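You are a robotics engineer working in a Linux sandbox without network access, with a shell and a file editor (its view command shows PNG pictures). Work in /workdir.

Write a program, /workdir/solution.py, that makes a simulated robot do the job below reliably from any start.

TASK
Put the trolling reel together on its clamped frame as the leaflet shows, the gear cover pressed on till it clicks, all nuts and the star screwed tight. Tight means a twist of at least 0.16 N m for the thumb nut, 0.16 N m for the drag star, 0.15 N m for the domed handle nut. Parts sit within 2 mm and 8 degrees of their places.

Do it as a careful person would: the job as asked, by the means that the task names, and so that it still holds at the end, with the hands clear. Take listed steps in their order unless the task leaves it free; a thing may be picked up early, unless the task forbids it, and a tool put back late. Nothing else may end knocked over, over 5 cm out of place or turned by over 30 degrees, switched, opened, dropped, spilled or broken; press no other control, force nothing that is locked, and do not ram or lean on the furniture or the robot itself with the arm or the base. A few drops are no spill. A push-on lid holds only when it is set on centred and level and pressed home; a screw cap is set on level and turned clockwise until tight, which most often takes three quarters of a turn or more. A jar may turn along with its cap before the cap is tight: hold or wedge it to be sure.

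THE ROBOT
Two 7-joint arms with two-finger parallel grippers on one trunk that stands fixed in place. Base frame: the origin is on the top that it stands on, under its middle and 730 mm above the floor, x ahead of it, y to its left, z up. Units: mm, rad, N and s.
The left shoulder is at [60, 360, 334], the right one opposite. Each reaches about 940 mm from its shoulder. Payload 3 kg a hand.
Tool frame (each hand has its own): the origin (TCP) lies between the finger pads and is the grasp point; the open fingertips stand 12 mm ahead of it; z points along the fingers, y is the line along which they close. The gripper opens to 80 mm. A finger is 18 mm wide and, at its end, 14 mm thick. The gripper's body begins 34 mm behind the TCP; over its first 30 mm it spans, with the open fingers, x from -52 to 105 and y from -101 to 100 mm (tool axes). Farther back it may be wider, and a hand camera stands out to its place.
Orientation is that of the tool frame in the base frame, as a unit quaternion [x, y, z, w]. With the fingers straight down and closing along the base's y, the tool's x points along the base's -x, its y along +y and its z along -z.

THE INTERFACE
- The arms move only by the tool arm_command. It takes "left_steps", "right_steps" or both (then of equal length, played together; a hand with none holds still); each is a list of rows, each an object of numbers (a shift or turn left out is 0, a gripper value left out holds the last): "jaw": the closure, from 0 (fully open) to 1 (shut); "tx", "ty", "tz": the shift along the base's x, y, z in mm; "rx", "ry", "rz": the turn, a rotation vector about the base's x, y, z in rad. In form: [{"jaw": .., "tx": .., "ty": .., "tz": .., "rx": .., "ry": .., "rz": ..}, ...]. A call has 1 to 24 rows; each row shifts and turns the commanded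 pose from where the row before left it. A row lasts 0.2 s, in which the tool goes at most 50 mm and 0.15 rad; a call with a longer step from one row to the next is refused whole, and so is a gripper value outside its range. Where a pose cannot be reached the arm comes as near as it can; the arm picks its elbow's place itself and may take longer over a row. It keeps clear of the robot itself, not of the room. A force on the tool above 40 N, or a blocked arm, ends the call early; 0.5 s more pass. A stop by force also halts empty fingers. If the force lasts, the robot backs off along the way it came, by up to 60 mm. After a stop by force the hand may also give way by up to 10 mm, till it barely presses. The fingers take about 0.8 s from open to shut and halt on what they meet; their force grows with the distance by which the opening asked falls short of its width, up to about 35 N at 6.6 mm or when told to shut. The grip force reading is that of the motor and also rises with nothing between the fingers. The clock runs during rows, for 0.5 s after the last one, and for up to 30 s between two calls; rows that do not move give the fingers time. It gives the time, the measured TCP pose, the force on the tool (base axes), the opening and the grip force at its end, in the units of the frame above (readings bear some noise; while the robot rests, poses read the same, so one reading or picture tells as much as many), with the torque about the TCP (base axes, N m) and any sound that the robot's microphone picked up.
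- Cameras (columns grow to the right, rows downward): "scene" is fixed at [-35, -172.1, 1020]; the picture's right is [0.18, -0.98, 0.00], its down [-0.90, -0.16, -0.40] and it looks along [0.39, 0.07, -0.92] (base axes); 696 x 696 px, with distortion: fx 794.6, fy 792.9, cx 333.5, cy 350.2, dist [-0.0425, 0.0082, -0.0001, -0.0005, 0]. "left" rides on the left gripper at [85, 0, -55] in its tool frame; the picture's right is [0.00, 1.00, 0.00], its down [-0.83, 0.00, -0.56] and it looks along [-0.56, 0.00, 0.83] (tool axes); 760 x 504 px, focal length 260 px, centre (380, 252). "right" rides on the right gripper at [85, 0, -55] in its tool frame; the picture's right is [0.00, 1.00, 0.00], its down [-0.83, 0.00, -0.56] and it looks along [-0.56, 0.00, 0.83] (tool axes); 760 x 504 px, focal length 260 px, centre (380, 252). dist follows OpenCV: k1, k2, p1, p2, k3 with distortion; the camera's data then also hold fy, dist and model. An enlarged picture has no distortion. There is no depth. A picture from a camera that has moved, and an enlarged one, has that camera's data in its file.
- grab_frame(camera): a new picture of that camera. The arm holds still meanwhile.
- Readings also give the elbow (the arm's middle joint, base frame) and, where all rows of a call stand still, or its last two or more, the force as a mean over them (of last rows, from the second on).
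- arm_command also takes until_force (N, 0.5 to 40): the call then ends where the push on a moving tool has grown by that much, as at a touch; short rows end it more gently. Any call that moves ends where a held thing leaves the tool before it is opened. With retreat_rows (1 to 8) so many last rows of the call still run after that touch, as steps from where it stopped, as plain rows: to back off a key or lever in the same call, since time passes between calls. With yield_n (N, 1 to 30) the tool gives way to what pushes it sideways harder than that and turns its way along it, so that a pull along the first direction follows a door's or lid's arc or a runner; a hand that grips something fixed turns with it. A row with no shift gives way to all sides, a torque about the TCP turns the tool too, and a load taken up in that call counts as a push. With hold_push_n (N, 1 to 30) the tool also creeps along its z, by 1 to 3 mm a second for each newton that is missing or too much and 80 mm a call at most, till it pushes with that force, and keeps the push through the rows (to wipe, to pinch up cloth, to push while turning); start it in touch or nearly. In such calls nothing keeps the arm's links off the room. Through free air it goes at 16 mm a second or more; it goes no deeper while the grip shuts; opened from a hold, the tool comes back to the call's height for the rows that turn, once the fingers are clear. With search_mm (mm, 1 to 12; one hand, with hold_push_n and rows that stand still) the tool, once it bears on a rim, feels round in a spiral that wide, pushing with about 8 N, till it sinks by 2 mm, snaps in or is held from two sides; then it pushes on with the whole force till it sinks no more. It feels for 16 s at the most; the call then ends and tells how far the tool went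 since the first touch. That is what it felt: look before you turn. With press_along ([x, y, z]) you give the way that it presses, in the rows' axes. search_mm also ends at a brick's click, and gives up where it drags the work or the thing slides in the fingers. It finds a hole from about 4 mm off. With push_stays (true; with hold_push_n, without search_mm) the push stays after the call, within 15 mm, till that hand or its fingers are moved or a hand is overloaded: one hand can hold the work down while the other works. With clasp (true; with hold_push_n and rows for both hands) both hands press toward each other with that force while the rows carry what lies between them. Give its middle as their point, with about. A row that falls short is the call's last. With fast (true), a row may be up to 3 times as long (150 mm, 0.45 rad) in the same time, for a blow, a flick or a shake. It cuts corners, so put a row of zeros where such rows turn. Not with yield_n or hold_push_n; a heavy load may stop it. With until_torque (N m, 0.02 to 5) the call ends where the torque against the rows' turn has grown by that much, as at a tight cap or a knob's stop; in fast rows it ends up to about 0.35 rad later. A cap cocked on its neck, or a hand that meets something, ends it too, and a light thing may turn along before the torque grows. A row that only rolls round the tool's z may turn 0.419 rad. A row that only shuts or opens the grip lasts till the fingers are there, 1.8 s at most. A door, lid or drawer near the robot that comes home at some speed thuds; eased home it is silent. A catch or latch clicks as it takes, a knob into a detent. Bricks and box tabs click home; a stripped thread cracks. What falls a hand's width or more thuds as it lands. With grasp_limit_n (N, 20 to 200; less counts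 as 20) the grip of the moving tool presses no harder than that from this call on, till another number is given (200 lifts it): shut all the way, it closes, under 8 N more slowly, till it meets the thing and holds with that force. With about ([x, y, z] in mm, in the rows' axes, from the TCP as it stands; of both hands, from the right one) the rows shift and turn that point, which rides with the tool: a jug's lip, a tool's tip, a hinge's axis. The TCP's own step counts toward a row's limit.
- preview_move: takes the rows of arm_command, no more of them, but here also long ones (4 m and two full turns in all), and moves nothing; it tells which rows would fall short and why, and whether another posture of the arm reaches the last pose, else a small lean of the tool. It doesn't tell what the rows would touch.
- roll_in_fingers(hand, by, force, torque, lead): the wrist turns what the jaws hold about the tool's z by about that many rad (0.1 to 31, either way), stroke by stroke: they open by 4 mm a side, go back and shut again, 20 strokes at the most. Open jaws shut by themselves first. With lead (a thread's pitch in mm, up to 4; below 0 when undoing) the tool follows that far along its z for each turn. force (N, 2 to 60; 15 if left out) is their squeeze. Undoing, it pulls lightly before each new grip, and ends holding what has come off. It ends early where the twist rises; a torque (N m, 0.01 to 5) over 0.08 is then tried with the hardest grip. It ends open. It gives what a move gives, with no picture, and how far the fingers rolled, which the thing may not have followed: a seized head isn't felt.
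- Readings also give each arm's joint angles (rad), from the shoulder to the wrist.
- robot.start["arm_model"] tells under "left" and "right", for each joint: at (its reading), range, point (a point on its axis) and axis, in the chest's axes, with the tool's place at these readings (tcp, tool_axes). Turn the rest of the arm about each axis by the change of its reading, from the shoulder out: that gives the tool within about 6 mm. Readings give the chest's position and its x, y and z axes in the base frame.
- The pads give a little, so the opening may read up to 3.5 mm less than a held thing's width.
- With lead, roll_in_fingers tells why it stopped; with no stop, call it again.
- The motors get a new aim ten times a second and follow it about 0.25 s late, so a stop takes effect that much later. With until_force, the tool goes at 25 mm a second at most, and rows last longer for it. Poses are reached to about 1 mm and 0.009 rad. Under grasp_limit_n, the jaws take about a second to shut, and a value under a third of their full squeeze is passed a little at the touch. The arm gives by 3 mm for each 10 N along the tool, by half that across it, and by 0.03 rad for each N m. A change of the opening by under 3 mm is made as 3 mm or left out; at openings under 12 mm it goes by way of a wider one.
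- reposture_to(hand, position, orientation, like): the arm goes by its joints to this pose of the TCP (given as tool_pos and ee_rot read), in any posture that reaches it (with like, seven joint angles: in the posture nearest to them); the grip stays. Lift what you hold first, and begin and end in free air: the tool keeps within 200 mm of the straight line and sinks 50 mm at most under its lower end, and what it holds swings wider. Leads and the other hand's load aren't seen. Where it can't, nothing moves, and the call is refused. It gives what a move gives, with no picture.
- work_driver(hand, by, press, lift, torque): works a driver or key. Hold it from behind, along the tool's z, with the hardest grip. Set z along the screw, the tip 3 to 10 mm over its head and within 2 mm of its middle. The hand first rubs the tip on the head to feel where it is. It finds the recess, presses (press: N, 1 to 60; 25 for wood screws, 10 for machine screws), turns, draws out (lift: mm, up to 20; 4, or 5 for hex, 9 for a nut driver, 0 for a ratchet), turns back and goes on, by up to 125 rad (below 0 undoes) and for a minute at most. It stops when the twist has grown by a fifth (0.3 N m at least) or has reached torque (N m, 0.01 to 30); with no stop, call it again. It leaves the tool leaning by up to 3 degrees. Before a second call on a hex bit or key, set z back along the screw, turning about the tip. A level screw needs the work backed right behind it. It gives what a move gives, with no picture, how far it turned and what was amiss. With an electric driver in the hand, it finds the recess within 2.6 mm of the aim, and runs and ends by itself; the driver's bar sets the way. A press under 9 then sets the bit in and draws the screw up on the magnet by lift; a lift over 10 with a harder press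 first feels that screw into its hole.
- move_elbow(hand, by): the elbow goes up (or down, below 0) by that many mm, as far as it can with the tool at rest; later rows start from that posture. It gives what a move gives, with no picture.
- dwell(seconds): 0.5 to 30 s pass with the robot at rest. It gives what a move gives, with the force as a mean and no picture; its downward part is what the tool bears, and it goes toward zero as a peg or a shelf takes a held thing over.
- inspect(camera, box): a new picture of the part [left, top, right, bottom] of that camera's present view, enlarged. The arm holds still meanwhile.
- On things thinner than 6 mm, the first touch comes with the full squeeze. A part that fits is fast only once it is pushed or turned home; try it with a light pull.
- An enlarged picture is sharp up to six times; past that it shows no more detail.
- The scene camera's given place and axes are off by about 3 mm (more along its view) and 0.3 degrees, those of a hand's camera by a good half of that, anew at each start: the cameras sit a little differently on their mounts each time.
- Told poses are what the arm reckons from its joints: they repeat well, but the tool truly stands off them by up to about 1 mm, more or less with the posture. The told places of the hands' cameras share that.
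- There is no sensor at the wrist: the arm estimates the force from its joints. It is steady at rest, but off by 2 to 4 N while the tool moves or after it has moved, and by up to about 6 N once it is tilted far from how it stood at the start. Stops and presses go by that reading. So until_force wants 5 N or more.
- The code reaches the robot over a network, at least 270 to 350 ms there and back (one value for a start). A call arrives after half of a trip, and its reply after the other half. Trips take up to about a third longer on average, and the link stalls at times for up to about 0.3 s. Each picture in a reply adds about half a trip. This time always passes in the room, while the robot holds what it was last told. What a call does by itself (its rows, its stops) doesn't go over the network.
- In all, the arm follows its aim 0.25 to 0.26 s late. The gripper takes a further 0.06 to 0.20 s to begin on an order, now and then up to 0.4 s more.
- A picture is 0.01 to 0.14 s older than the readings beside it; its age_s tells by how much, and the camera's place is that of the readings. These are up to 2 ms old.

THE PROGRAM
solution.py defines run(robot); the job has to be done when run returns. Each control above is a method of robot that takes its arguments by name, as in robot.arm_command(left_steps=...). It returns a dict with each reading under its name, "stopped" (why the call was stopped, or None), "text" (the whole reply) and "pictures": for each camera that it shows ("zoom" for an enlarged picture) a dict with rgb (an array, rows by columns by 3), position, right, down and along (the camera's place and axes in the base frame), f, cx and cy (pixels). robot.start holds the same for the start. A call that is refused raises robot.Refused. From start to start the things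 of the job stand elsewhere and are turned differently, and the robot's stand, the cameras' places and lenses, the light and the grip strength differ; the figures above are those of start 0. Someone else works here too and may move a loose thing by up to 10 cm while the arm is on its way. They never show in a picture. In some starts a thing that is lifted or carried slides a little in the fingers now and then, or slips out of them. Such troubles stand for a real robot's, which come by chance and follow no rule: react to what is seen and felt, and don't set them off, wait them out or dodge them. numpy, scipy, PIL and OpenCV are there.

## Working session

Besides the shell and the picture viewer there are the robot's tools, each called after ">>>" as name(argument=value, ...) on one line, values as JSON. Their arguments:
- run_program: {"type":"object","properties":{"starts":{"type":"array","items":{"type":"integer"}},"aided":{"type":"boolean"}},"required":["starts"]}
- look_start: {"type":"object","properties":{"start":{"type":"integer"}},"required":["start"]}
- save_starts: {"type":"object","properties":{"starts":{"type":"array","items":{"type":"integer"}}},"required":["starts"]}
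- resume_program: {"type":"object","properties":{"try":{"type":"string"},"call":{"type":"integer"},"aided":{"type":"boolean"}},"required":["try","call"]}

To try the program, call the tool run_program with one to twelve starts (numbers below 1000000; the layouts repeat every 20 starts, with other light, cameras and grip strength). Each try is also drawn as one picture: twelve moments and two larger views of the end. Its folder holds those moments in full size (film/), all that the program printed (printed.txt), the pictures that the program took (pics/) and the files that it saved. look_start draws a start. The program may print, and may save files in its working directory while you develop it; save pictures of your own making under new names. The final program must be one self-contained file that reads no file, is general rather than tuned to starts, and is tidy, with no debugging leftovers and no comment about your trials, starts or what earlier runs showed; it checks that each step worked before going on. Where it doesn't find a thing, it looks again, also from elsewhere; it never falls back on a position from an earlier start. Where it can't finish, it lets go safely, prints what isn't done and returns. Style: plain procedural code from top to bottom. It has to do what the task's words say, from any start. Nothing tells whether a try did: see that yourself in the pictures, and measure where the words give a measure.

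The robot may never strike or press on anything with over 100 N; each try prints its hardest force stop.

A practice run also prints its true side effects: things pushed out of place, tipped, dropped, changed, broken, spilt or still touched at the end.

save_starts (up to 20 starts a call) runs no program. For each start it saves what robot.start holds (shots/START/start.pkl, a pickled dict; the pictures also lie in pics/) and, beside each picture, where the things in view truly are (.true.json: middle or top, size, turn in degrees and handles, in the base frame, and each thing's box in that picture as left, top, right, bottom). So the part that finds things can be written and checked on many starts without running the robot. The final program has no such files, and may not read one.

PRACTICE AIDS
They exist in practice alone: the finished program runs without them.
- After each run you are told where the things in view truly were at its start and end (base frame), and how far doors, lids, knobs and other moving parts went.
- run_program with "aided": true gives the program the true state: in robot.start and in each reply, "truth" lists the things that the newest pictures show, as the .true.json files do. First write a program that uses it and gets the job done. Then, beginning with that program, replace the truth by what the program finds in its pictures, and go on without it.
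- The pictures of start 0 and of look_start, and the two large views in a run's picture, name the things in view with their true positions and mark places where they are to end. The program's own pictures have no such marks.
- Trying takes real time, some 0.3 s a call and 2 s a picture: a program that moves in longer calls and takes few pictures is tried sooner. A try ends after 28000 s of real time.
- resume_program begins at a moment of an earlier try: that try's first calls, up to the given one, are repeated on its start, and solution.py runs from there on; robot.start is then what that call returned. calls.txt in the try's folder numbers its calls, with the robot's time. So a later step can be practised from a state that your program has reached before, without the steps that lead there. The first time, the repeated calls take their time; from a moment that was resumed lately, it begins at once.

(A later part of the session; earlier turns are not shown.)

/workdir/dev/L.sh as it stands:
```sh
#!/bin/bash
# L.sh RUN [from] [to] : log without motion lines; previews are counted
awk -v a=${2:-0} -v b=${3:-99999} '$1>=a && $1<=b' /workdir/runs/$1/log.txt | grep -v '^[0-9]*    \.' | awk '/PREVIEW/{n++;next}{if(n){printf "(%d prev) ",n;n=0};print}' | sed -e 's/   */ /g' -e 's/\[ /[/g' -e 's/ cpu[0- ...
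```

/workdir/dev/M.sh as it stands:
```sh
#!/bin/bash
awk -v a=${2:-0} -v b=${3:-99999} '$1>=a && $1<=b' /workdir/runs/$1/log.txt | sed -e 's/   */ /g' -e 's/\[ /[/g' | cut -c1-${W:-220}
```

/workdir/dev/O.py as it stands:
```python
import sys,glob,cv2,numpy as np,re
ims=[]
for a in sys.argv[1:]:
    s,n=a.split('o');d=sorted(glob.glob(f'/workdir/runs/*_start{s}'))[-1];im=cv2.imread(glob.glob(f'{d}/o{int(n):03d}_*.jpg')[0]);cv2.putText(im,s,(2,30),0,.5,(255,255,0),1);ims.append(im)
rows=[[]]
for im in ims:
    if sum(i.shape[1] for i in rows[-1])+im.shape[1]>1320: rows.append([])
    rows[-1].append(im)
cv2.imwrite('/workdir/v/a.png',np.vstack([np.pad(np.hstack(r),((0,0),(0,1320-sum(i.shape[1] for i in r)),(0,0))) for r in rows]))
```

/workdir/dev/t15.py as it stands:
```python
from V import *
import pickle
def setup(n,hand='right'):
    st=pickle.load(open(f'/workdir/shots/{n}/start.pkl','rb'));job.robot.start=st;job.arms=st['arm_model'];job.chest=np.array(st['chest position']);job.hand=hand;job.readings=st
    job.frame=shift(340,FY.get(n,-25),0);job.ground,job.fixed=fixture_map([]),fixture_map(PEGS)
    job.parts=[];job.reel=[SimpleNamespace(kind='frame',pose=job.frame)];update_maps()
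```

```bash
cd /workdir; python3 - <<'E'
import glob,re,collections
st=collections.defaultdict(lambda:[0,0,[]])
for f in sorted(glob.glob('runs/03[1-8]_*/log.txt')):
    last=None
    for l in open(f):
        m=re.search(r'plan_for (.+?) (left|right) yaw(\S+) pitch(\S+)',l)
        if m: last=(m[1],m[4])
        m=re.search(r'examine (.+?)\*? \[\s*(\S+)\s+(\S+)\s+(\S+?)\s*\] y\S+ t(\S+)',l)
        if m: z=float(m[4]);t=float(m[5])
        if last and re.search(r'^\d+ take ',l) and t<10: st[(last[0],abs(int(last[1])) if last[1]!='None' else -1,'peg' if z>12 else 'flat')][0]+=1
        if last and 'SETBACK' in l and ('did not come' in l or 'take/check_hold' in l) and t<10:
            s=st[(last[0],abs(int(last[1])) if last[1]!='None' else -1,'peg' if z>12 else 'flat')];s[1]+=1;s[2].append(f[5:17]+'@'+l.split()[0])
for k in sorted(st):
    if st[k][1] or 'washer' in k[0]: print(k,st[k][:2],st[k][2][:6])
E
W=200 dev/L.sh 038_start210 | grep -B2 -A1 SETBACK | cut -c1-210 | head -70
```

```text
('black washer', 0, 'flat') [1, 0] []
('black washer', 0, 'peg') [31, 0] []
('black washer', 10, 'peg') [17, 0] []
('domed nut', 0, 'flat') [31, 1] ['038_start207@2178']
('domed nut', 10, 'flat') [7, 1] ['035_start124@2239']
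('foot', 58, 'flat') [0, 1] ['033_start106@617']
('handle', 20, 'flat') [8, 1] ['037_start159@2728']
('handle', 30, 'flat') [3, 1] ['033_start108@1965']
('handle', 132, 'peg') [1, 1] ['037_start159@3672']
('main gear', 0, 'peg') [48, 7] ['031_start97/@1303', '031_start98/@2367', '031_start98/@2413', '031_start98/@2498', '031_start98/@2594', '031_start98/@2634']
('main gear', 30, 'peg') [0, 1] ['031_start97/@1413']
('main gear', 52, 'peg') [0, 1] ['031_start98/@2143']
('pinion', 20, 'flat') [4, 1] ['038_start206@2040']
('spool', 0, 'flat') [37, 1] ['038_start203@560']
('star', 0, 'peg') [37, 1] ['035_start124@1688']
('steel washer', 0, 'flat') [33, 1] ['038_start204@1409']
('steel washer', 0, 'peg') [8, 0] []
('steel washer', 10, 'flat') [7, 0] []
('steel washer', 10, 'peg') [2, 0] []
('steel washer', 20, 'flat') [5, 5] ['035_start146@2162', '038_start206@2553', '038_start206@2606', '038_start206@2642', '038_start206@2760']
('steel washer', 38, 'flat') [0, 2] ['038_start206@2453', '038_start206@2490']
('steel washer', 45, 'flat') [0, 1] ['038_start206@2699']
('steel washer', 48, 'flat') [0, 1] ['038_start206@2842']
('thumb nut', 0, 'flat') [106, 1] ['031_start84/@956']
('thumb nut', 30, 'flat') [8, 1] ['033_start116@1180']
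317 plan_for foot right yaw0 pitch20 open48 cost9.8 spotNone
338 take foot hover0.86 all0.82 d[-0.2 0.1 0.3] w33.8/34.0
(40 prev) 338 SETBACK do_step do_step/bring/<genexpr>/fetch/put_on/travel/travel/route : there is no clear way for the hand
365 has_slid foot False d[-0.6 -0.6 0.4] r[-0.2 -0.3 -0.1] tight0.92 loose0.92 d[-0.7 -0.7 0.5] r[-0.1 -0.3 -0. ] o6
--
410 plan_for foot right yaw180 pitch-20 open48 cost11.2 spotNone
429 take foot hover0.88 all0.86 d[-0. -0.1 0.1] w33.8/34.0
(40 prev) 429 SETBACK do_step do_step/bring/<genexpr>/fetch/put_on/travel/travel/route : there is no clear way for the hand
457 has_slid foot False d[-0.6 1.1 -0.2] r[0.4 -0.3 0. ] tight0.94 loose0.94 d[-0.6 1.1 -0.2] r[0.4 -0.3 0. ] o8
--
585 plan_for foot right yaw180 pitch-30 open48 cost16.4 spotNone
609 take foot hover0.87 all0.84 d[0.2 -0.1 0.1] w33.8/34.0
(40 prev) 609 SETBACK do_step do_step/bring/<genexpr>/fetch/put_on/travel/travel/route : there is no clear way for the hand
634 has_slid foot False d[-0.2 1.4 0.1] r[0.1 0. 0. ] tight0.92 loose0.92 d[-0.3 1.4 0.2] r[0.1 0.1 0. ] o10
--
674 plan_for foot right yaw0 pitch30 open48 cost18.4 spotNone
702 take foot hover0.86 all0.83 d[-0.1 -0.1 0.2] w33.8/34.0
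(40 prev) 702 SETBACK do_step do_step/bring/<genexpr>/fetch/put_on/travel/travel/route : there is no clear way for the hand
727 has_slid foot False d[-0. -1.3 0.2] r[0.3 0. 0.3] tight0.90 loose0.90 d[-0.1 -1. 0.3] r[0.2 0.1 0.1] o12
--
757 plan_for foot right yaw180 pitch-20 open48 cost23.3 spotNone
782 take foot hover0.90 all0.85 d[0.1 -0.1 0.1] w33.8/34.0
(40 prev) 782 SETBACK do_step do_step/bring/<genexpr>/fetch/put_on/travel/travel/route : there is no clear way for the hand
809 has_slid foot False d[-0.5 1.5 -0.3] r[0.1 -0.1 0.6] tight0.92 loose0.92 d[-0.5 1.5 -0.3] r[0.2 -0.1 0.6] o14
--
882 plan_for foot right yaw0 pitch20 open48 cost25.2 spotNone
935 take foot hover0.88 all0.83 d[-0.1 -0.1 0.2] w33.8/34.0
(40 prev) 935 SETBACK do_step do_step/bring/<genexpr>/fetch/put_on/travel/travel/route : there is no clear way for the hand
962 has_slid foot False d[-0.7 -0.6 -0.2] r[-0.8 -0.5 0.5] tight0.91 loose0.91 d[-0.8 -0.7 -0. ] r[-0.7 -0.4 0.6] o16
--
1033 plan_for foot right yaw180 pitch-30 open48 cost29.4 spotNone
1080 take foot hover0.90 all0.83 d[-0.1 -0. -0.2] w33.8/34.0
(40 prev) 1080 SETBACK do_step do_step/bring/<genexpr>/fetch/put_on/travel/travel/route : there is no clear way for the hand
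1107 has_slid foot False d[0.2 1.3 -0.1] r[0.3 0.1 0.3] tight0.91 loose0.91 d[0.2 1.3 -0.2] r[0.4 0.1 0.4] o18
--
1176 plan_for foot right yaw0 pitch30 open48 cost31.4 spotNone
1229 take foot hover0.86 all0.83 d[-0.1 -0. -0.1] w33.8/34.0
(40 prev) 1229 SETBACK do_step do_step/bring/<genexpr>/fetch/put_on/travel/travel/route : there is no clear way for the hand
1257 has_slid foot False d[-0. -0.8 -0. ] r[-0.3 -0.2 0.2] tight0.90 loose0.90 d[0. -0.7 -0. ] r[-0.4 -0.2 0.1] o20
--
(9 prev) 1322 examine foot* [475.1 -479.1 0.1] y-134.9 t0.3 up1.0 [0.86] o21
1322 plan_for foot right yaw270 pitch30 open34 cost33.3 spotNone
(40 prev) 1322 SETBACK do_step do_step/bring/<genexpr>/fetch/take/take/travel/travel/route : there is no clear way for the hand
1380 recover lost[]
--
1889 plan_for thumb nut left yaw15 pitch20 open36 cost8.9 spotNone
1906 take thumb nut hover0.77 all0.77 d[0.2 0.1 -0.5] w20.9/21.4
1906 SETBACK do_step do_step/bring/<genexpr>/fetch/put_on/travel/travel/route : there is no clear way for the hand
1912 has_slid thumb nut False d[-0.1 0.2 0.3] r[0.4 0.8 0.2] tight0.78 loose0.79 d[0.5 0.4 0.2] r[-0.7 1.6 -0.2] o38
--
(2 prev) 1932 plan_for thumb nut left yaw345 pitch-20 open36 cost11.3 spotNone
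1960 take thumb nut hover0.88 all0.73 d[-0.1 -0.5 -0.3] w20.7/21.4
1960 SETBACK do_step do_step/bring/<genexpr>/fetch/put_on/travel/travel/route : there is no clear way for the hand
1965 has_slid thumb nut False d[0.8 0.4 -0.5] r[0.4 -0.3 -0.1] tight0.91 loose0.91 d[1.2 0.3 -0.8] r[0.6 -0.2 -1.5] o40
--
1992 plan_for thumb nut left yaw225 pitch-20 open36 cost17.0 spotNone
2008 take thumb nut hover0.89 all0.79 d[0.3 0. -0.3] w20.7/21.4
2008 SETBACK do_step do_step/bring/<genexpr>/fetch/put_on/travel/travel/route : there is no clear way for the hand
2013 has_slid thumb nut False d[0.2 0.6 -0.5] r[0. -0.3 0.1] tight0.89 loose0.91 d[0.9 0.3 -1. ] r[-0.1 -0.1 0.6] o42
--
(2 prev) 2042 plan_for thumb nut left yaw0 pitch20 open36 cost18.8 spotNone
(1 prev) 2069 take thumb nut hover0.80 all0.72 d[0.2 0.3 -0.5] w20.9/21.4
2069 SETBACK do_step do_step/bring/<genexpr>/fetch/put_on/travel/travel/route : there is no clear way for the hand
2074 has_slid thumb nut False d[-0.1 0.3 -0.3] r[0.5 0.7 0.2] tight0.76 loose0.80 d[2. 0.8 -1.1] r[-1.4 2.7 -0.4] o44
--
3213 plan_for pinion right yaw330 pitch30 open30 cost26.6 spotNone
3257 take pinion hover0.97 all0.91 d[0.1 -0.1 0. ] w14.7/16.4
(40 prev) 3257 SETBACK do_step do_step/bring/<genexpr>/fetch/put_on/travel/travel/route : there is no clear way for the hand
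3282 has_slid pinion False d[0.4 -0.4 -0.5] r[-0.2 -0.4 0.3] tight0.93 loose0.94 d[1.3 -0.4 -0.9] r[-0.2 0.4 0.4] o62
--
```

```bash
cd /workdir; grep PREVIEW runs/038_start210/log.txt | awk '$1==338' | cut -c1-260 | sed -n '1,3p;20p;40p'; grep PREVIEW runs/038_start210/log.txt | awk '$1==338' | sed 's/.*fall short: //' | cut -c1-90| sort | uniq -c | sort -rn | head; W=200 dev/M.sh 038_start210 300 366 | cut -c1-170 | grep -v PREVIEW; W=200 dev/L.sh 038_start210 1380 1520 | cut -c1-200;  cat dev/t34.py
```

```text
338   PREVIEW r [ 289.9 -424.6  169.4] y-0.1 t20.0 right hand would fall short: row 6, 7, 8, 9, 10, 11, 12, 13, 14 (row 6: joint 5, 6 at its end (1 is at the shoulder); short by 16.0 mm and 0.262 rad; another posture of the arm reaches the last pose)
338   PREVIEW r [ 289.9 -424.6  169.4] y-0.1 t20.0 right hand would fall short: row 5, 6, 7, 8, 9, 10, 11, 12, 13, 14 (row 5: joint 5, 6 at its end (1 is at the shoulder); short by 8.0 mm and 0.14 rad; another posture of the arm reaches the last pose)
338   PREVIEW r [ 289.9 -424.6  169.4] y-0.1 t20.0 right hand would fall short: row 5, 6, 7, 8, 9, 10, 11, 12, 13, 14 (row 5: joint 5, 6 at its end (1 is at the shoulder); short by 8.0 mm and 0.14 rad; another posture of the arm reaches the last pose)
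338   PREVIEW r [ 289.9 -424.6  169.4] y-0.1 t20.0 right hand would fall short: row 1, 2, 3, 4, 5, 6, 7, 8, 9, 10, 11, 12, 13 (row 1: joint 5, 6 at its end (1 is at the shoulder); short by 39.0 mm and 0.122 rad; another posture of the arm reaches the 
338   PREVIEW r [ 289.9 -424.6  169.4] y-0.1 t20.0 right hand would fall short: row 1, 2, 3, 4, 5, 6, 7, 8, 9, 10, 11, 12, 13 (row 1: joint 5, 6 at its end (1 is at the shoulder); short by 125.0 mm and 0.262 rad; another posture of the arm reaches the
     33 row 1, 2, 3, 4, 5, 6, 7, 8, 9, 10, 11, 12, 13 (row 1: joint 5, 6 at its end (1 is at the s
      4 row 1, 2, 3, 4, 5, 6, 7, 8, 9, 10, 11, 12 (row 1: joint 5, 6 at its end (1 is at the shoul
      2 row 5, 6, 7, 8, 9, 10, 11, 12, 13, 14 (row 5: joint 5, 6 at its end (1 is at the shoulder)
      1 row 6, 7, 8, 9, 10, 11, 12, 13, 14 (row 6: joint 5, 6 at its end (1 is at the shoulder); s
302 . r arm until_for=6 [474.4 -476.8 51.3] y15.3 t0.3 F [-0.1 -0.2 1.6] Tz0.02 w 33.8 q3 0.42 q7 -0.16 stopped in row 13 (right hand): UF; ~ now lies on the row's line, 
303 . r arm [474.4 -476.8 51.2] y15.3 t0.3 F [-0.1 -0.3 1.4] Tz0.03 w 40.9 q3 0.42 q7 -0.15 
304 . r arm [474.7 -477. 73.4] y15.3 t0.4 F [-0.7 0.2 1.1] Tz0.02 w 40.9 q3 0.50 q7 -0.24 
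304 set_aside foot [473.5 -476.5 0. ] y-164.9 t0.0 cpu2.0
304 plan_for foot right yaw0 pitch20 open48 cost9.9 spotNone cpu2.1
310 . r arm [474.6 -476.8 73.2] y15.3 t0.4 F [-0.7 0.4 1.1] Tz0.03 w 79.8 q3 0.50 q7 -0.24 
313 . r arm [478.5 -546.2 120.4] y-90.1 t0.1 F [-0.6 1.3 -1. ] Tz-0.04 w 79.8 q3 0.23 q7 1.21 
317 . r arm [479. -475. 94.4] y-29.7 t0.5 F [0.2 -0.5 1.7] Tz0.05 w 79.8 q3 0.42 q7 0.42 
317 examine foot [473.7 -476.6 0.1] y-164.8 t0.2 up1.0 [0.84] o5 cpu3.1
317 plan_for foot right yaw0 pitch20 open48 cost9.8 spotNone cpu1.4
324 . r arm [479. -475.7 109.8] y-29.9 t0.4 F [-0.1 -1.9 1. ] Tz-0.04 w 47.8 q3 0.45 q7 0.37 
329 . r arm [471.6 -478.1 109.7] y-165.3 t19.8 F [-0.9 -0.1 1.8] Tz0.02 w 47.8 q3 0.61 q7 1.56 
331 . r arm [471.6 -476.8 82.5] y-164.7 t20.1 F [-0.9 0.4 1. ] Tz-0.05 w 47.8 q3 0.68 q7 1.29 
332 . r arm [471.6 -476.9 82.7] y-164.7 t19.6 F [-0.9 0. 0.6] Tz-0.06 w 47.8 q3 0.65 q7 1.36 
335 . r arm until_for=7 [471.5 -476.7 55. ] y-165.0 t19.8 F [-1.1 -0.4 1.5] Tz0.09 w 47.8 q3 0.69 q7 0.73 
336 . r arm [471.4 -476.9 54.9] y-165.0 t19.8 F [-1. -0.5 1.7] Tz0.10 w 33.8 q3 0.69 q7 0.74 
338 . r arm until_for=20 [471.2 -477.2 82.7] y-165.0 t19.8 F [-2.6 -1.1 1.3] Tz-0.04 w 33.8 q3 1.08 q7 0.67 
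338 take foot hover0.86 all0.82 d[-0.2 0.1 0.3] w33.8/34.0 cpu0.7
338 SETBACK do_step do_step/bring/<genexpr>/fetch/put_on/travel/travel/route : there is no clear way for the hand
363 . r arm [472.5 -478.4 89.8] y-150.2 t20.0 F [-1. -1. 1.3] Tz-0.01 w 33.8 q3 1.25 q7 0.19 
365 . r mov [471.7 -478.3 89.7] y-150.2 t20.0 F [-0.6 -1.4 1.4] Tz-0.07 w 33.8 q3 0.92 q7 -0.46 right OOR: row 1
365 has_slid foot False d[-0.6 -0.6 0.4] r[-0.2 -0.3 -0.1] tight0.92 loose0.92 d[-0.7 -0.7 0.5] r[-0.1 -0.3 -0. ] o6 cpu1.2
1380 recover lost[]
1380 plan_for foot right yaw180 pitch-10 open48 cost37.1 spot[149. -129.1 0. ]
(80 prev) 1462 examine foot* [475.1 -479.1 -0. ] y-135.0 t0.1 up1.0 [0.68] o22
1462 plan_for foot right yaw180 pitch-20 open48 cost36.7 spotNone
1508 take foot hover0.89 all0.85 d[-0.2 0.1 0.1] w33.8/34.0
1514 has_slid foot False d[-1.5 -0.3 0.9] r[0.2 -0.3 0.2] tight0.86 loose0.85 d[-1.6 -0.4 1. ] r[0.2 -0.1 0.2] o23
from t15 import *
import V
from scipy.spatial.transform import Rotation
def state(run,n,hand):
    s=int(run.split('start')[1]);setup(s%20,hand)
    d=pickle.load(open(sorted(glob.glob(f'/workdir/runs/{run}/state{n:02d}_*.pkl'))[0],'rb'));vars(job).update(d['job']);job.steps=d['steps'];job.hand=hand;job.unseen=0;job.held=None;set_frame(job.frame);job.failures=[]
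def at(p,yaw,pitch,w):
    T=shift(*p)@downward(yaw*DEG,pitch*DEG);j,r=postures(T)
    job.readings={job.hand+'_tool_pos':T[:3,3]-job.biases[job.hand],job.hand+'_ee_rot':Rotation.from_matrix(T[:3,:3]).as_quat(),job.hand+'_joint angles':j[0],job.hand+'_grip_width':w};print('nominal',j.round(2),r,graded(T[None],w)[1]);return T

def rt(S,G,op,load=None):
    t=time.time()
    try: P=route(S,G,op,load);print('  ok',len(P),P[0][:3,3],P[-1][:3,3],'minz',min(p[2,3] for p in P),'%.1fs'%(time.time()-t))
    except Setback as e: print('  FAIL',e,'%.1fs'%(time.time()-t))
route.__globals__['passable_share']=lambda p:1
if __name__=='__main__':
    state('028_start68',5,'left');T=at((235.6,-265,48.1),-29.8,45,80)
    for y in (30,105,210): rt(T,shift(114,-195,40)@downward(y*DEG,(10 if y<200 else -10)*DEG),36)
    state('028_start61',15,'right');T=at((160.1,-45.1,52.5),-61.3,-10,15);job.parts=[p for p in job.parts if p.kind!='handle'];update_maps()
    rt(T,shift(370,-25,180)@downward(90*DEG,-10*DEG),15);rt(T,shift(370,-25,180)@downward(-90*DEG,-10*DEG),15)
```

```bash
cd /workdir; W=200 dev/L.sh 038_start205 | grep -v "TRUTH$" | awk '/STEP 4/,/STEP 5/' | cut -c1-220
```

```text
390 == STEP 4 head plate call 228
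390 plan_for head plate right yaw330 pitch0 open24 cost3.1 spotNone
429 examine head plate [449.4 -199.7 9.6] y-1.3 t0.0 up1.0 [0.76] o13
429 plan_for head plate right yaw330 pitch0 open24 cost2.6 spotNone
452 take head plate hover0.79 all0.77 d[-0. 0.1 -0.1] w7.6/9.9
457 has_slid head plate False d[-0.4 -0.7 -1.4] r[-0.2 0.1 0. ] tight0.23 loose0.25 d[4.1 2.3 -0.4] r[-1.9 0.4 -0.2] o14
503 has_slid head plate False d[-0. 0.9 -0.3] r[-0.3 0.3 -0.1] tight0.24 loose0.25 d[4.4 1.8 -8. ] r[-1. 11.2 0. ] o15
548 has_slid head plate False d[-0.1 0.1 -1.7] r[-0.2 0.3 0.3] tight0.23 loose0.25 d[4.3 1. -8.4] r[-0.9 12.7 -1.6] o16
592 has_slid head plate False d[-0.3 0.6 -1.6] r[0.2 -0. 0.1] tight0.25 loose0.30 d[16.7 -2.5 -15.9] r[2.8 28.1 -0.5] o17
636 has_slid head plate False d[-0.3 -0.5 -1.4] r[-0.3 0.2 0.1] tight0.25 loose0.26 d[3. 1.6 -7. ] r[-0.7 14.9 0.6] o18
678 SETBACK do_step do_step/bring/<genexpr>/fetch/put_on : the head plate does not go on
684 recover lost[('head plate', array([340.1, -22.9, 144.9]))]
756 survey cover(187,-199)0.59 black(352,100)0.67 steel(351,165)0.66 star(332,-259)0.58 handle(172,64)0.49 thumb(481,112)0.65 head(466,-61)0.45 thumb(197,-35)0.59 thumb(263,133)0.58 domed(135,-122)0.5
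756 plan_for head plate left yaw0 pitch-20 open24 cost5.4 spotNone
817 examine head plate* [452.5 -62.1 21.1] y-150.6 t20.0 up0.9 [0.57] o19
817 plan_for head plate left yaw330 pitch20 open24 cost4.5 spotNone
861 best head plate [453.2 -62.5 20.8] y-150.4 t19.8 0.56 o20
861 SETBACK do_step do_step/bring/<genexpr>/fetch/take/take : the head plate did not come with the hand
865 recover lost[]
865 plan_for head plate left yaw150 pitch-20 open24 cost5.6 spotNone
880 examine head plate* [452.3 -61.9 20.5] y-81.6 t19.0 up0.9 [0.54] o21
880 plan_for head plate left yaw105 pitch-20 open24 cost7.9 spotNone
914 best head plate [451.8 -62.6 20.4] y-81.1 t19.1 0.53 o22
914 SETBACK do_step do_step/bring/<genexpr>/fetch/take/take : the head plate did not come with the hand
918 recover lost[]
918 plan_for head plate right yaw90 pitch-20 open24 cost6.4 spotNone
946 examine head plate* [452.5 -62.4 20.1] y-79.7 t18.7 up0.9 [0.54] o23
946 plan_for head plate right yaw90 pitch-20 open24 cost6.0 spotNone
981 best head plate [452.1 -62.5 20.4] y-79.9 t18.9 0.56 o24
981 SETBACK do_step do_step/bring/<genexpr>/fetch/take/take : the head plate did not come with the hand
984 recover lost[]
984 plan_for head plate right yaw270 pitch20 open24 cost8.6 spotNone
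996 examine head plate* [452.7 -62.3 20.7] y-94.6 t20.2 up0.9 [0.56] o25
(2 prev) 996 plan_for head plate right yaw270 pitch20 open24 cost7.6 spotNone
1038 best head plate [453.3 -62.4 20.8] y-94.9 t20.0 0.63 o26
1038 SETBACK do_step do_step/bring/<genexpr>/fetch/take/take : the head plate did not come with the hand
1041 recover lost[]
(2 prev) 1041 plan_for head plate right yaw75 pitch0 open24 cost11.3 spotNone
1057 examine head plate* [452.7 -62.4 21. ] y-69.2 t20.3 up0.9 [0.53] o27
1057 plan_for head plate right yaw45 pitch-10 open24 cost10.5 spotNone
1094 best head plate [452.5 -62.2 20.9] y-69.2 t20.5 0.59 o28
1094 SETBACK do_step do_step/bring/<genexpr>/fetch/take/take : the fingers met something on their way down to the head plate
1098 recover lost[]
1098 plan_for head plate left yaw45 pitch-10 open24 cost10.4 spotNone
1133 examine head plate* [456.9 -55.9 20.2] y28.6 t16.0 up1.0 [0.53] o29
1133 plan_for head plate left yaw315 pitch-10 open24 cost7.0 spotNone
1178 best head plate [456.7 -55.9 20.6] y28.9 t16.2 0.56 o30
1178 SETBACK do_step do_step/bring/<genexpr>/fetch/take/take : the fingers met something on their way down to the head plate
1182 recover lost[]
1182 plan_for head plate left yaw180 pitch30 open24 cost11.1 spotNone
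1199 examine head plate* [457.4 -55.8 21. ] y3.2 t20.7 up0.9 [0.52] o31
1199 plan_for head plate left yaw0 pitch-20 open24 cost11.9 spotNone
1236 best head plate [457.2 -55.7 20.3] y4.0 t20.0 0.54 o32
1236 SETBACK do_step do_step/bring/<genexpr>/fetch/take/take : the fingers met something on their way down to the head plate
1239 recover lost[]
1239 plan_for head plate left yaw180 pitch38 open24 cost12.8 spotNone
1254 examine head plate* [457. -56.6 20.1] y-60.6 t19.3 up0.9 [0.52] o33
1254 plan_for head plate left yaw255 pitch30 open24 cost14.6 spotNone
1300 best head plate [457.8 -56.7 19.8] y-60.8 t18.7 0.63 o34
1300 SETBACK do_step do_step/bring/<genexpr>/fetch/take/take : the head plate did not come with the hand
1304 recover lost[]
1304 plan_for head plate right yaw75 pitch-10 open24 cost13.4 spotNone
1333 examine head plate* [458.8 -57.3 19.5] y12.9 t19.0 up0.9 [0.54] o35
1333 plan_for head plate right yaw0 pitch-10 open24 cost15.6 spotNone
1374 best head plate [458. -57.4 19.4] y12.7 t18.6 0.60 o36
1374 SETBACK do_step do_step/bring/<genexpr>/fetch/take/take : the fingers met something on their way down to the head plate
1377 recover lost[]
1377 plan_for head plate left yaw330 pitch-20 open24 cost17.4 spotNone
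1408 examine head plate* [458.5 -54.6 19. ] y2.8 t17.7 up1.0 [0.51] o37
1408 plan_for head plate left yaw180 pitch38 open24 cost16.4 spotNone
1452 best head plate [459.7 -54.9 19.6] y2.7 t17.7 0.64 o38
1452 SETBACK do_step do_step/bring/<genexpr>/fetch/take/take : the fingers met something on their way down to the head plate
1456 recover lost[]
1456 plan_for head plate right yaw180 pitch38 open24 cost17.5 spotNone
1490 examine head plate* [460.4 -55.5 20.9] y-27.5 t7.7 up1.0 [0.52] o39
1490 plan_for head plate right yaw165 pitch20 open24 cost15.2 spotNone
1537 take head plate hover0.53 all0.50 d[-0. -0.2 -0.3] w9.0/10.0
1543 has_slid head plate True d[-2.6 -0.6 4. ] r[-0.4 -5.2 -0.6] tight0.49 loose0.62 d[-2.6 -0.6 4. ] r[-0.4 -5.2 -0.6] o40
1548 has_slid head plate False d[-0.2 -0.1 0.4] r[0.1 -0.7 -0.2] tight0.66 loose0.70 d[0.7 -0.2 -1.6] r[1.1 -2.8 0. ] o41
1569 seen_on_reel head plate off[0.1 -0.5 0.6] [341.1 -24.7 86.6] y0.8 t0.3 s0.72 next0.69 o42
1569 do_step DONE head plate real3521
1569 == STEP 5 thumb nut call 610
```

```bash
cd /workdir; python3 dev/O.py 205o14 205o15 205o17 205o19 205o23 205o27 205o39; W=200 dev/M.sh 038_start205 445 505 | cut -c1-200
```

```text
445 . r arm [479.5 -200.2 104.2] y-31.3 t0.3 F [0.8 -0.2 0.1] Tz-0.16 w 23.8 q3 -0.04 q7 0.88 
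448 . r arm until_for=7 [479.7 -200.1 55.4] y-31.7 t0.4 F [1.5 -0.4 -0.2] Tz0.29 w 23.8 q3 -0.07 q7 0.85 
450 . r arm [479.7 -200.1 55.5] y-31.6 t0.4 F [1.3 -0.3 -0.2] Tz0.27 w 9.5 q3 -0.07 q7 0.85 
452 . r arm until_for=20 [479.5 -200. 103. ] y-31.7 t0.3 F [1.4 -1. -2.9] Tz-0.07 w 7.6 q3 -0.09 q7 0.89 
452 take head plate hover0.79 all0.77 d[-0. 0.1 -0.1] w7.6/9.9 cpu0.4
454 . r arm [478.8 -199.8 172.4] y-31.7 t0.3 F [1.4 0.6 -2. ] Tz-0.22 w 5.6 q3 -0.10 q7 0.92 
456 . r arm [370.8 -23.6 172.8] y-29.5 t0.2 F [3. -1.3 -2.8] Tz-0.12 w 5.6 q3 0.15 q7 1.34 
457 . r arm [371.4 -25.1 169.3] y-30.1 t0.3 F [2.9 -0.4 -2.5] Tz0.16 w 5.6 q3 0.14 q7 1.35 
457 has_slid head plate False d[-0.4 -0.7 -1.4] r[-0.2 0.1 0. ] tight0.23 loose0.25 d[4.1 2.3 -0.4] r[-1.9 0.4 -0.2] o14 cpu1.9
461 . r arm [371.5 -23. 160.4] y-29.5 t0.7 F [2.7 -0.5 -1.8] Tz0.10 w 5.6 q3 0.15 q7 1.35 
462 . r arm [371.3 -23.3 160.7] y-29.5 t0.2 F [2.5 0.1 -1.9] Tz-0.07 w 5.6 q3 0.15 q7 1.36 
464 . r arm until_for=7 [371.8 -22.9 150.2] y-29.5 t0.3 F [2.3 0.4 0. ] Tz0.13 w 5.6 q3 0.15 q7 1.36 stopped in row 8 (right hand): UF; ~ now lies on the row's line, as far along as t
481 . r arm hold_push=10 search_mm=3 [369.8 -21.8 149.1] y-30.6 t0.1 F [1.7 -1. 5.9] Tz-0.07 w 5.6 q3 0.15 q7 1.38 the right tool went since the first touch: [-1.5, 0.6, -0.6]
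483 . r arm until_for=7 [369.9 -21.9 149.4] y-30.6 t0.2 F [2.5 -1.5 -0.5] Tz-0.11 w 5.6 q3 0.16 q7 1.38 stopped in row 3 (right hand): UF; ~ now lies on the row's line, as far along as t
500 . r arm hold_push=10 search_mm=3 [368.1 -22.7 149. ] y-30.4 t0.3 F [0.8 0. 5.2] Tz-0.04 w 5.6 q3 0.17 q7 1.39 the right tool went since the first touch: [-1.5, -0.3, -0.4]
501 . r arm [367.4 -23.3 165. ] y-30.3 t0.3 F [2.7 -1.3 -1.8] Tz-0.12 w 5.6 q3 0.17 q7 1.37 
503 . r arm [371.2 -23.7 167.4] y-29.8 t0.4 F [1.7 -1.5 -2.2] Tz-0.07 w 5.6 q3 0.17 q7 1.34 
503 has_slid head plate False d[-0. 0.9 -0.3] r[-0.3 0.3 -0.1] tight0.24 loose0.25 d[4.4 1.8 -8. ] r[-1. 11.2 0. ] o15 cpu1.9
```

View /workdir/v/a.png

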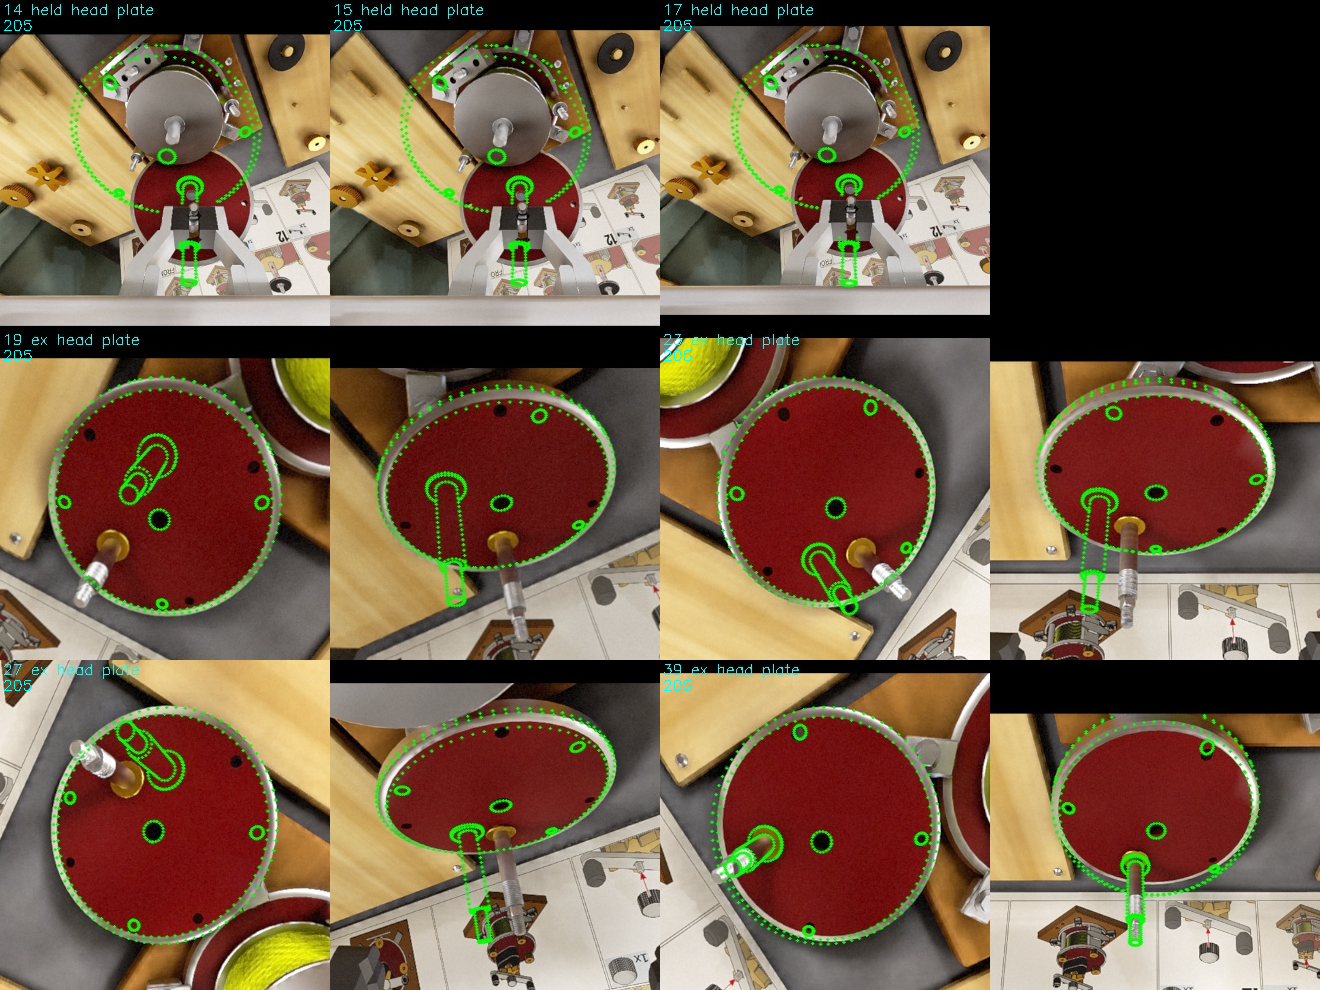

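```bash
cd /workdir; W=200 dev/L.sh 038_start208 | grep -v "TRUTH$\|recover lost\[\]\|do_step DONE" | awk '/STEP 15/,/STEP 16/' | cut -c1-170 | head -70; W=200 dev/L.sh 038_start211 | grep -v "TRUTH$\|recover lost\[\]" | awk '/STEP 0/,/STEP 1 /' | cut -c1-170;  W=200 dev/L.sh 038_start208 | grep -B2 "no clear way" | cut -c1-170;  W=200 dev/L.sh 038_start207 | grep -B3 "no clear way" | cut -c1-170
```

```text
2042 == STEP 15 handle call 1123
2042 plan_for handle left yaw285 pitch0 open32 cost6.7 spot[420.8 -205.8 8. ]
2060 examine handle [218.9 -140.6 9.3] y100.2 t0.0 up1.0 [0.8] o54
2060 plan_for handle left yaw285 pitch0 open32 cost6.0 spot[420.8 -205.8 8. ]
2081 take handle hover0.70 all0.77 d[-0. -0. -0.2] w16.8/17.4
2083 SETBACK do_step do_step/bring/<genexpr>/fetch/set_aside/travel/travel : the hand was stopped: stopped in row 1 (left hand): the held thing left the tool; the command
2088 recover lost[('handle', array([218.5, -140.3, 70.3]))]
2099 plan_for handle right yaw0 pitch-90 open32 cost16.7 spot[411.4 -196.4 16.7]
2132 best handle [196.1 -124.5 17.5] y105.4 t70.5 [0.4] o55
2132 SETBACK do_step do_step/bring/<genexpr>/fetch/examine : the handle is not where it was seen
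2183 survey domed(193,-45)0.80 handle(428,-391)0.25
2183 plan_for handle NONE
2212 best handle [449.5 -382.8 16.5] y-90.1 t84.4 [0.34] o56
2212 SETBACK do_step do_step/bring/<genexpr>/fetch/examine : the handle is not where it was seen
2261 survey domed(193,-44)0.65 handle(508,-173)0.22
2287 plan_for handle left yaw270 pitch-30 open30 cost16.6 spotNone
2334 best handle [523.4 -178.4 55.4] y-1.1 t19.6 [0.28] o57
2334 SETBACK do_step do_step/bring/<genexpr>/fetch/examine : the handle is not where it was seen
2394 survey domed(193,-45)0.69 handle(473,-387)0.31
2526 plan_for handle right yaw270 pitch-125 open32 cost12.4 spot[417.4 -218.6 64.7]
2539 best handle [275.7 -12. 57.4] y32.0 t78.5 [0.27] o58
2539 SETBACK do_step do_step/bring/<genexpr>/fetch/examine : the handle is not where it was seen
2581 survey domed(193,-45)0.69 handle(524,-243)0.29
2604 plan_for handle NONE
2638 best handle [525.3 -257.7 42.7] y-0.2 t0.0 [0.29] o59
2638 SETBACK do_step do_step/bring/<genexpr>/fetch/examine : the handle is not where it was seen
2682 survey domed(193,-45)0.67 handle(528,-166)0.25
2682 plan_for handle NONE
2716 best handle [526.3 -177.4 44.4] y5.9 t21.8 [0.25] o60
2716 SETBACK do_step do_step/bring/<genexpr>/fetch/examine : the handle is not where it was seen
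2764 survey domed(193,-45)0.76 handle(448,-391)0.23
(2 prev) 2937 plan_for handle right yaw0 pitch-75 open32 cost21.0 spot[409.3 -199.2 16.7]
2955 best handle [251.5 -8.5 21.1] y179.3 t13.1 [0.36] o61
2955 SETBACK do_step do_step/bring/<genexpr>/fetch/examine : the handle is not where it was seen
3000 survey domed(193,-45)0.90 handle(524,-220)0.26
3000 plan_for handle NONE
3032 best handle [525.1 -230.5 42.9] y-0.1 t0.1 [0.22] o62
3032 SETBACK do_step do_step/bring/<genexpr>/fetch/examine : the handle is not where it was seen
3078 survey domed(193,-44)0.69 handle(285,17)0.38
(2 prev) 3099 plan_for handle right yaw270 pitch-52 open32 cost22.1 spot[422.4 -208.6 21.5]
3127 best handle [275.9 -1.8 90.9] y175.6 t25.5 [0.32] o63
3127 SETBACK do_step do_step/bring/<genexpr>/fetch/examine : the handle is not where it was seen
(1 prev) 3192 survey domed(192,-45)0.67 handle(452,-392)0.31
3328 plan_for handle NONE
3344 best handle [470.8 -394.5 7.9] y90.2 t15.8 [0.38] o64
3344 SETBACK do_step do_step/bring/<genexpr>/fetch/examine : the handle is not where it was seen
3397 survey domed(193,-45)0.83 handle(180,-113)0.21
3423 plan_for handle left yaw285 pitch-132 open32 cost15.9 spot[427.4 -194.3 64.7]
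3465 examine handle* [195.6 -123.2 17.1] y105.2 t70.6 up-0.3 [0.55] o65
3465 plan_for handle left yaw180 pitch105 open32 cost12.2 spot[432.3 -199.2 16.7]
3493 take handle hover0.62 all0.57 d[-0.1 0. 0.2] w16.1/17.4
3499 has_slid handle True d[-8.3 -0.1 3.9] r[-0.1 4.8 -0.1] tight0.43 loose0.66 d[-8.3 -0.1 3.9] r[-0.1 4.8 -0.1] o66
3508 set_aside handle [433. -199.5 16.6] y-149.9 t90.0
(2 prev) 3508 plan_for handle left yaw0 pitch-52 open32 cost16.9 spot[425.6 -207.1 11. ]
3519 examine handle* [433.3 -199.3 16.1] y-150.4 t86.3 up0.1 [0.62] o67
3519 plan_for handle left yaw0 pitch-52 open32 cost16.1 spot[425.6 -207.1 11. ]
3550 take handle hover0.60 all0.63 d[0.1 -0. -0.1] w16.4/17.4
3556 has_slid handle False d[0.2 0. -0.6] r[1. -0.1 0.5] tight0.62 loose0.68 d[2.1 0.2 -1.6] r[0.6 4.4 0.2] o68
3565 set_aside handle [420.6 -205.9 9.1] y165.1 t0.0
3565 plan_for handle left yaw90 pitch0 open30 cost4.2 spotNone
3579 examine handle [427.1 -207.8 8.6] y165.5 t0.1 up1.0 [0.81] o69
3579 plan_for handle left yaw90 pitch0 open30 cost4.3 spotNone
3597 take handle hover0.82 all0.80 d[-0. 0.1 -0.1] w14.7/16.0
3603 has_slid handle False d[0.6 0.5 -0.7] r[-0.1 -0.2 0.1] tight0.80 loose0.79 d[0.7 0.5 -0.8] r[-0.1 -0.2 0.1] o70
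3620 seen_on_reel handle off[0.1 -0.4 -1.3] [371.3 -26. 141.2] y-180.0 t0.6 s0.78 next0.48 o71
3620 == STEP 16 domed nut call 1889
241 == STEP 0 foot call 114
241 plan_for foot left yawNone pitchNone open32 cost23.4 spot[300.6 -212.2 14.4]
284 examine foot [488.6 208.4 6.8] y100.9 t89.8 up0.0 [0.63] o3
284 plan_for foot left yaw180 pitch90 open48 cost17.2 spot[317. -212.8 13.8]
306 take foot hover0.77 all0.72 d[0.1 -0.1 -0.2] w33.3/34.0
312 has_slid foot False d[-0. -0.1 0.8] r[0.1 0.4 -0. ] tight0.81 loose0.82 d[-0.1 0.4 0.8] r[-0.1 0.4 -0.5] o4
323 set_aside foot [317.2 -213.2 14. ] y105.0 t90.0
323 plan_for foot left yaw180 pitch90 open48 cost12.9 spot[242.6 -322.8 13.8]
335 examine foot* [302.4 -159. 14.6] y-74.7 t89.8 up-0.0 [0.67] o5
335 plan_for foot left yaw0 pitch-90 open48 cost15.5 spot[225.6 -309.8 13.8]
366 take foot hover0.82 all0.82 d[0. 0. -0.1] w33.7/34.0
370 has_slid foot False d[0.2 0.2 -0.6] r[0.6 -0.2 0.2] tight0.80 loose0.80 d[0.2 0.3 -0.6] r[0.8 -0.1 0.4] o6
380 set_aside foot [226. -309.8 15. ] y30.0 t90.0
(2 prev) 380 plan_for foot left yaw180 pitch90 open48 cost12.6 spot[242.6 -332.8 13.8]
394 best foot [274.4 -282. 13.5] y-150.1 t89.3 [0.44] o7
394 SETBACK do_step do_step/bring/<genexpr>/fetch/examine : the foot is not where it was seen
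464 survey head(437,-213)0.64 spool(434,-358)0.62 star(329,-261)0.68 cover(107,-28)0.59 pillar(415,164)0.57 black(349,99)0.62 thumb(463,98)0.64 thumb(261,228)0.62 steel(2
464 plan_for foot right yawNone pitchNone open24 cost23.5 spot[168.5 133. 33.3]
503 best foot [523.6 -155.4 55.5] y-141.6 t86.7 [0.37] o8
503 SETBACK do_step do_step/bring/<genexpr>/fetch/examine : the foot is not where it was seen
554 survey spool(434,-358)0.66 star(329,-261)0.69 handle(151,-107)0.59 cover(107,-28)0.60 head(438,-213)0.52 sleeve(158,-155)0.69 black(350,100)0.62 steel(287,152)0.62 th
584 plan_for foot right yaw180 pitch20 open48 cost5.6 spotNone
606 best foot [340.1 23.5 114.4] y-94.1 t77.5 [0.26] o9
606 SETBACK do_step do_step/bring/<genexpr>/fetch/examine : the foot is not where it was seen
650 survey spool(435,-357)0.70 head(438,-213)0.59 star(329,-261)0.63 cover(107,-27)0.56 pillar(415,100)0.56 black(349,100)0.60 thumb(464,98)0.64 sleeve(158,-156)0.65 stee
812 plan_for foot NONE
825 best foot [418.9 -404.6 36.7] y91.6 t18.8 [0.33] o10
825 SETBACK do_step do_step/bring/<genexpr>/fetch/examine : the foot is not where it was seen
871 survey handle(151,-108)0.70 head(438,-213)0.60 cover(107,-28)0.62 star(330,-261)0.63 sleeve(158,-156)0.73 steel(288,153)0.68 black(350,99)0.65 domed(245,-179)0.63 thu
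903 plan_for foot right yawNone pitchNone open24 cost25.1 spot[137.2 128.4 36.4]
924 best foot [533. -235.5 20.5] y-0.7 t19.0 [0.38] o11
924 SETBACK do_step do_step/bring/<genexpr>/fetch/examine : the foot is not where it was seen
973 survey head(437,-213)0.63 handle(151,-107)0.57 star(329,-261)0.59 domed(245,-179)0.65 black(349,100)0.61 sleeve(158,-156)0.66 pillar(414,165)0.54 pillar(415,100)0.53 
973 plan_for foot left yaw180 pitch90 open48 cost20.3 spot[249.8 -323.8 13.8]
1031 examine foot* [274.1 -282.2 13. ] y-150.2 t89.5 up0.0 [0.6] o12
1031 plan_for foot left yaw180 pitch90 open48 cost16.5 spot[249.8 -323.8 13.8]
1054 take foot hover0.74 all0.66 d[-0.1 0.1 0.9] w33.7/34.0
1057 has_slid foot False d[0.4 -0.4 0.8] r[-0.3 0.9 0.3] tight0.77 loose0.77 d[0.6 -0.7 0.9] r[-0.2 1.2 0.5] o13
1069 set_aside foot [250.5 -324.2 14.1] y90.2 t90.0
1069 plan_for foot right yaw0 pitch-45 open48 cost19.0 spot[145.7 150.4 0. ]
1100 examine foot* [249.9 -323.6 13.4] y89.9 t89.3 up-0.0 [0.62] o14
1100 plan_for foot right yaw0 pitch-45 open48 cost18.4 spot[145.7 150.4 0. ]
1132 take foot hover0.85 all0.70 d[-0.4 0.4 0.5] w33.7/34.0
1142 has_slid foot False d[-1.1 0.2 -0.1] r[0.3 -0.5 0.4] tight0.84 loose0.84 d[-1.3 0.1 0.1] r[0.6 -0.6 0.7] o15
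1152 set_aside foot [146.1 150.8 0.2] y-135.0 t0.0
(2 prev) 1152 plan_for foot right yaw180 pitch0 open48 cost3.5 spotNone
1166 examine foot [145.2 150.1 0.2] y-134.6 t0.1 up1.0 [0.78] o16
1166 plan_for foot right yaw180 pitch0 open48 cost3.2 spotNone
1187 take foot hover0.83 all0.79 d[0.1 -0.2 0.3] w33.7/34.0
1193 has_slid foot False d[-2.1 0.6 -0.7] r[0.1 -0.3 0.3] tight0.94 loose0.93 d[-2.3 0.6 -0.4] r[0. 0. 0.3] o17
1216 seen_on_reel foot off[-0.2 -0.2 0.1] [288.4 -26. 30.1] y0.9 t0.3 s0.87 next0.44 o18
1216 do_step DONE foot real2604
1216 == STEP 1 pillar call 579
519 examine thumb nut [114.5 -196. 0. ] y3.3 t0.0 up1.0 [0.77] o16
(2 prev) 519 plan_for thumb nut left yaw285 pitch-10 open36 cost9.5 spotNone
519 SETBACK do_step do_step/bring/<genexpr>/fetch/take/take/travel/travel/route : there is no clear way for the hand
--
(80 prev) 1207 examine main gear [330.7 -346.9 13.4] y6.0 t0.0 up1.0 [0.66] o29
(1 prev) 1207 plan_for main gear left yaw255 pitch0 open58 cost11.0 spotNone
(40 prev) 1207 SETBACK do_step do_step/bring/<genexpr>/fetch/take/take/travel/travel/route : there is no clear way for the hand
--
1273 examine main gear [330.7 -347.1 13. ] y1.4 t0.1 up1.0 [0.67] o30
(1 prev) 1273 plan_for main gear left yaw150 pitch0 open58 cost11.9 spotNone
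(40 prev) 1273 SETBACK do_step do_step/bring/<genexpr>/fetch/take/take/travel/travel/route : there is no clear way for the hand
1537 plan_for sleeve left yaw225 pitch-10 open30 cost7.2 spotNone
(2 prev) 1571 examine sleeve [99.8 -193.6 -0. ] y-11.6 t0.0 up1.0 [0.94] o41
(2 prev) 1571 plan_for sleeve left yaw240 pitch-10 open30 cost7.2 spotNone
1571 SETBACK do_step do_step/bring/<genexpr>/fetch/take/take/travel/travel/route : there is no clear way for the hand
```

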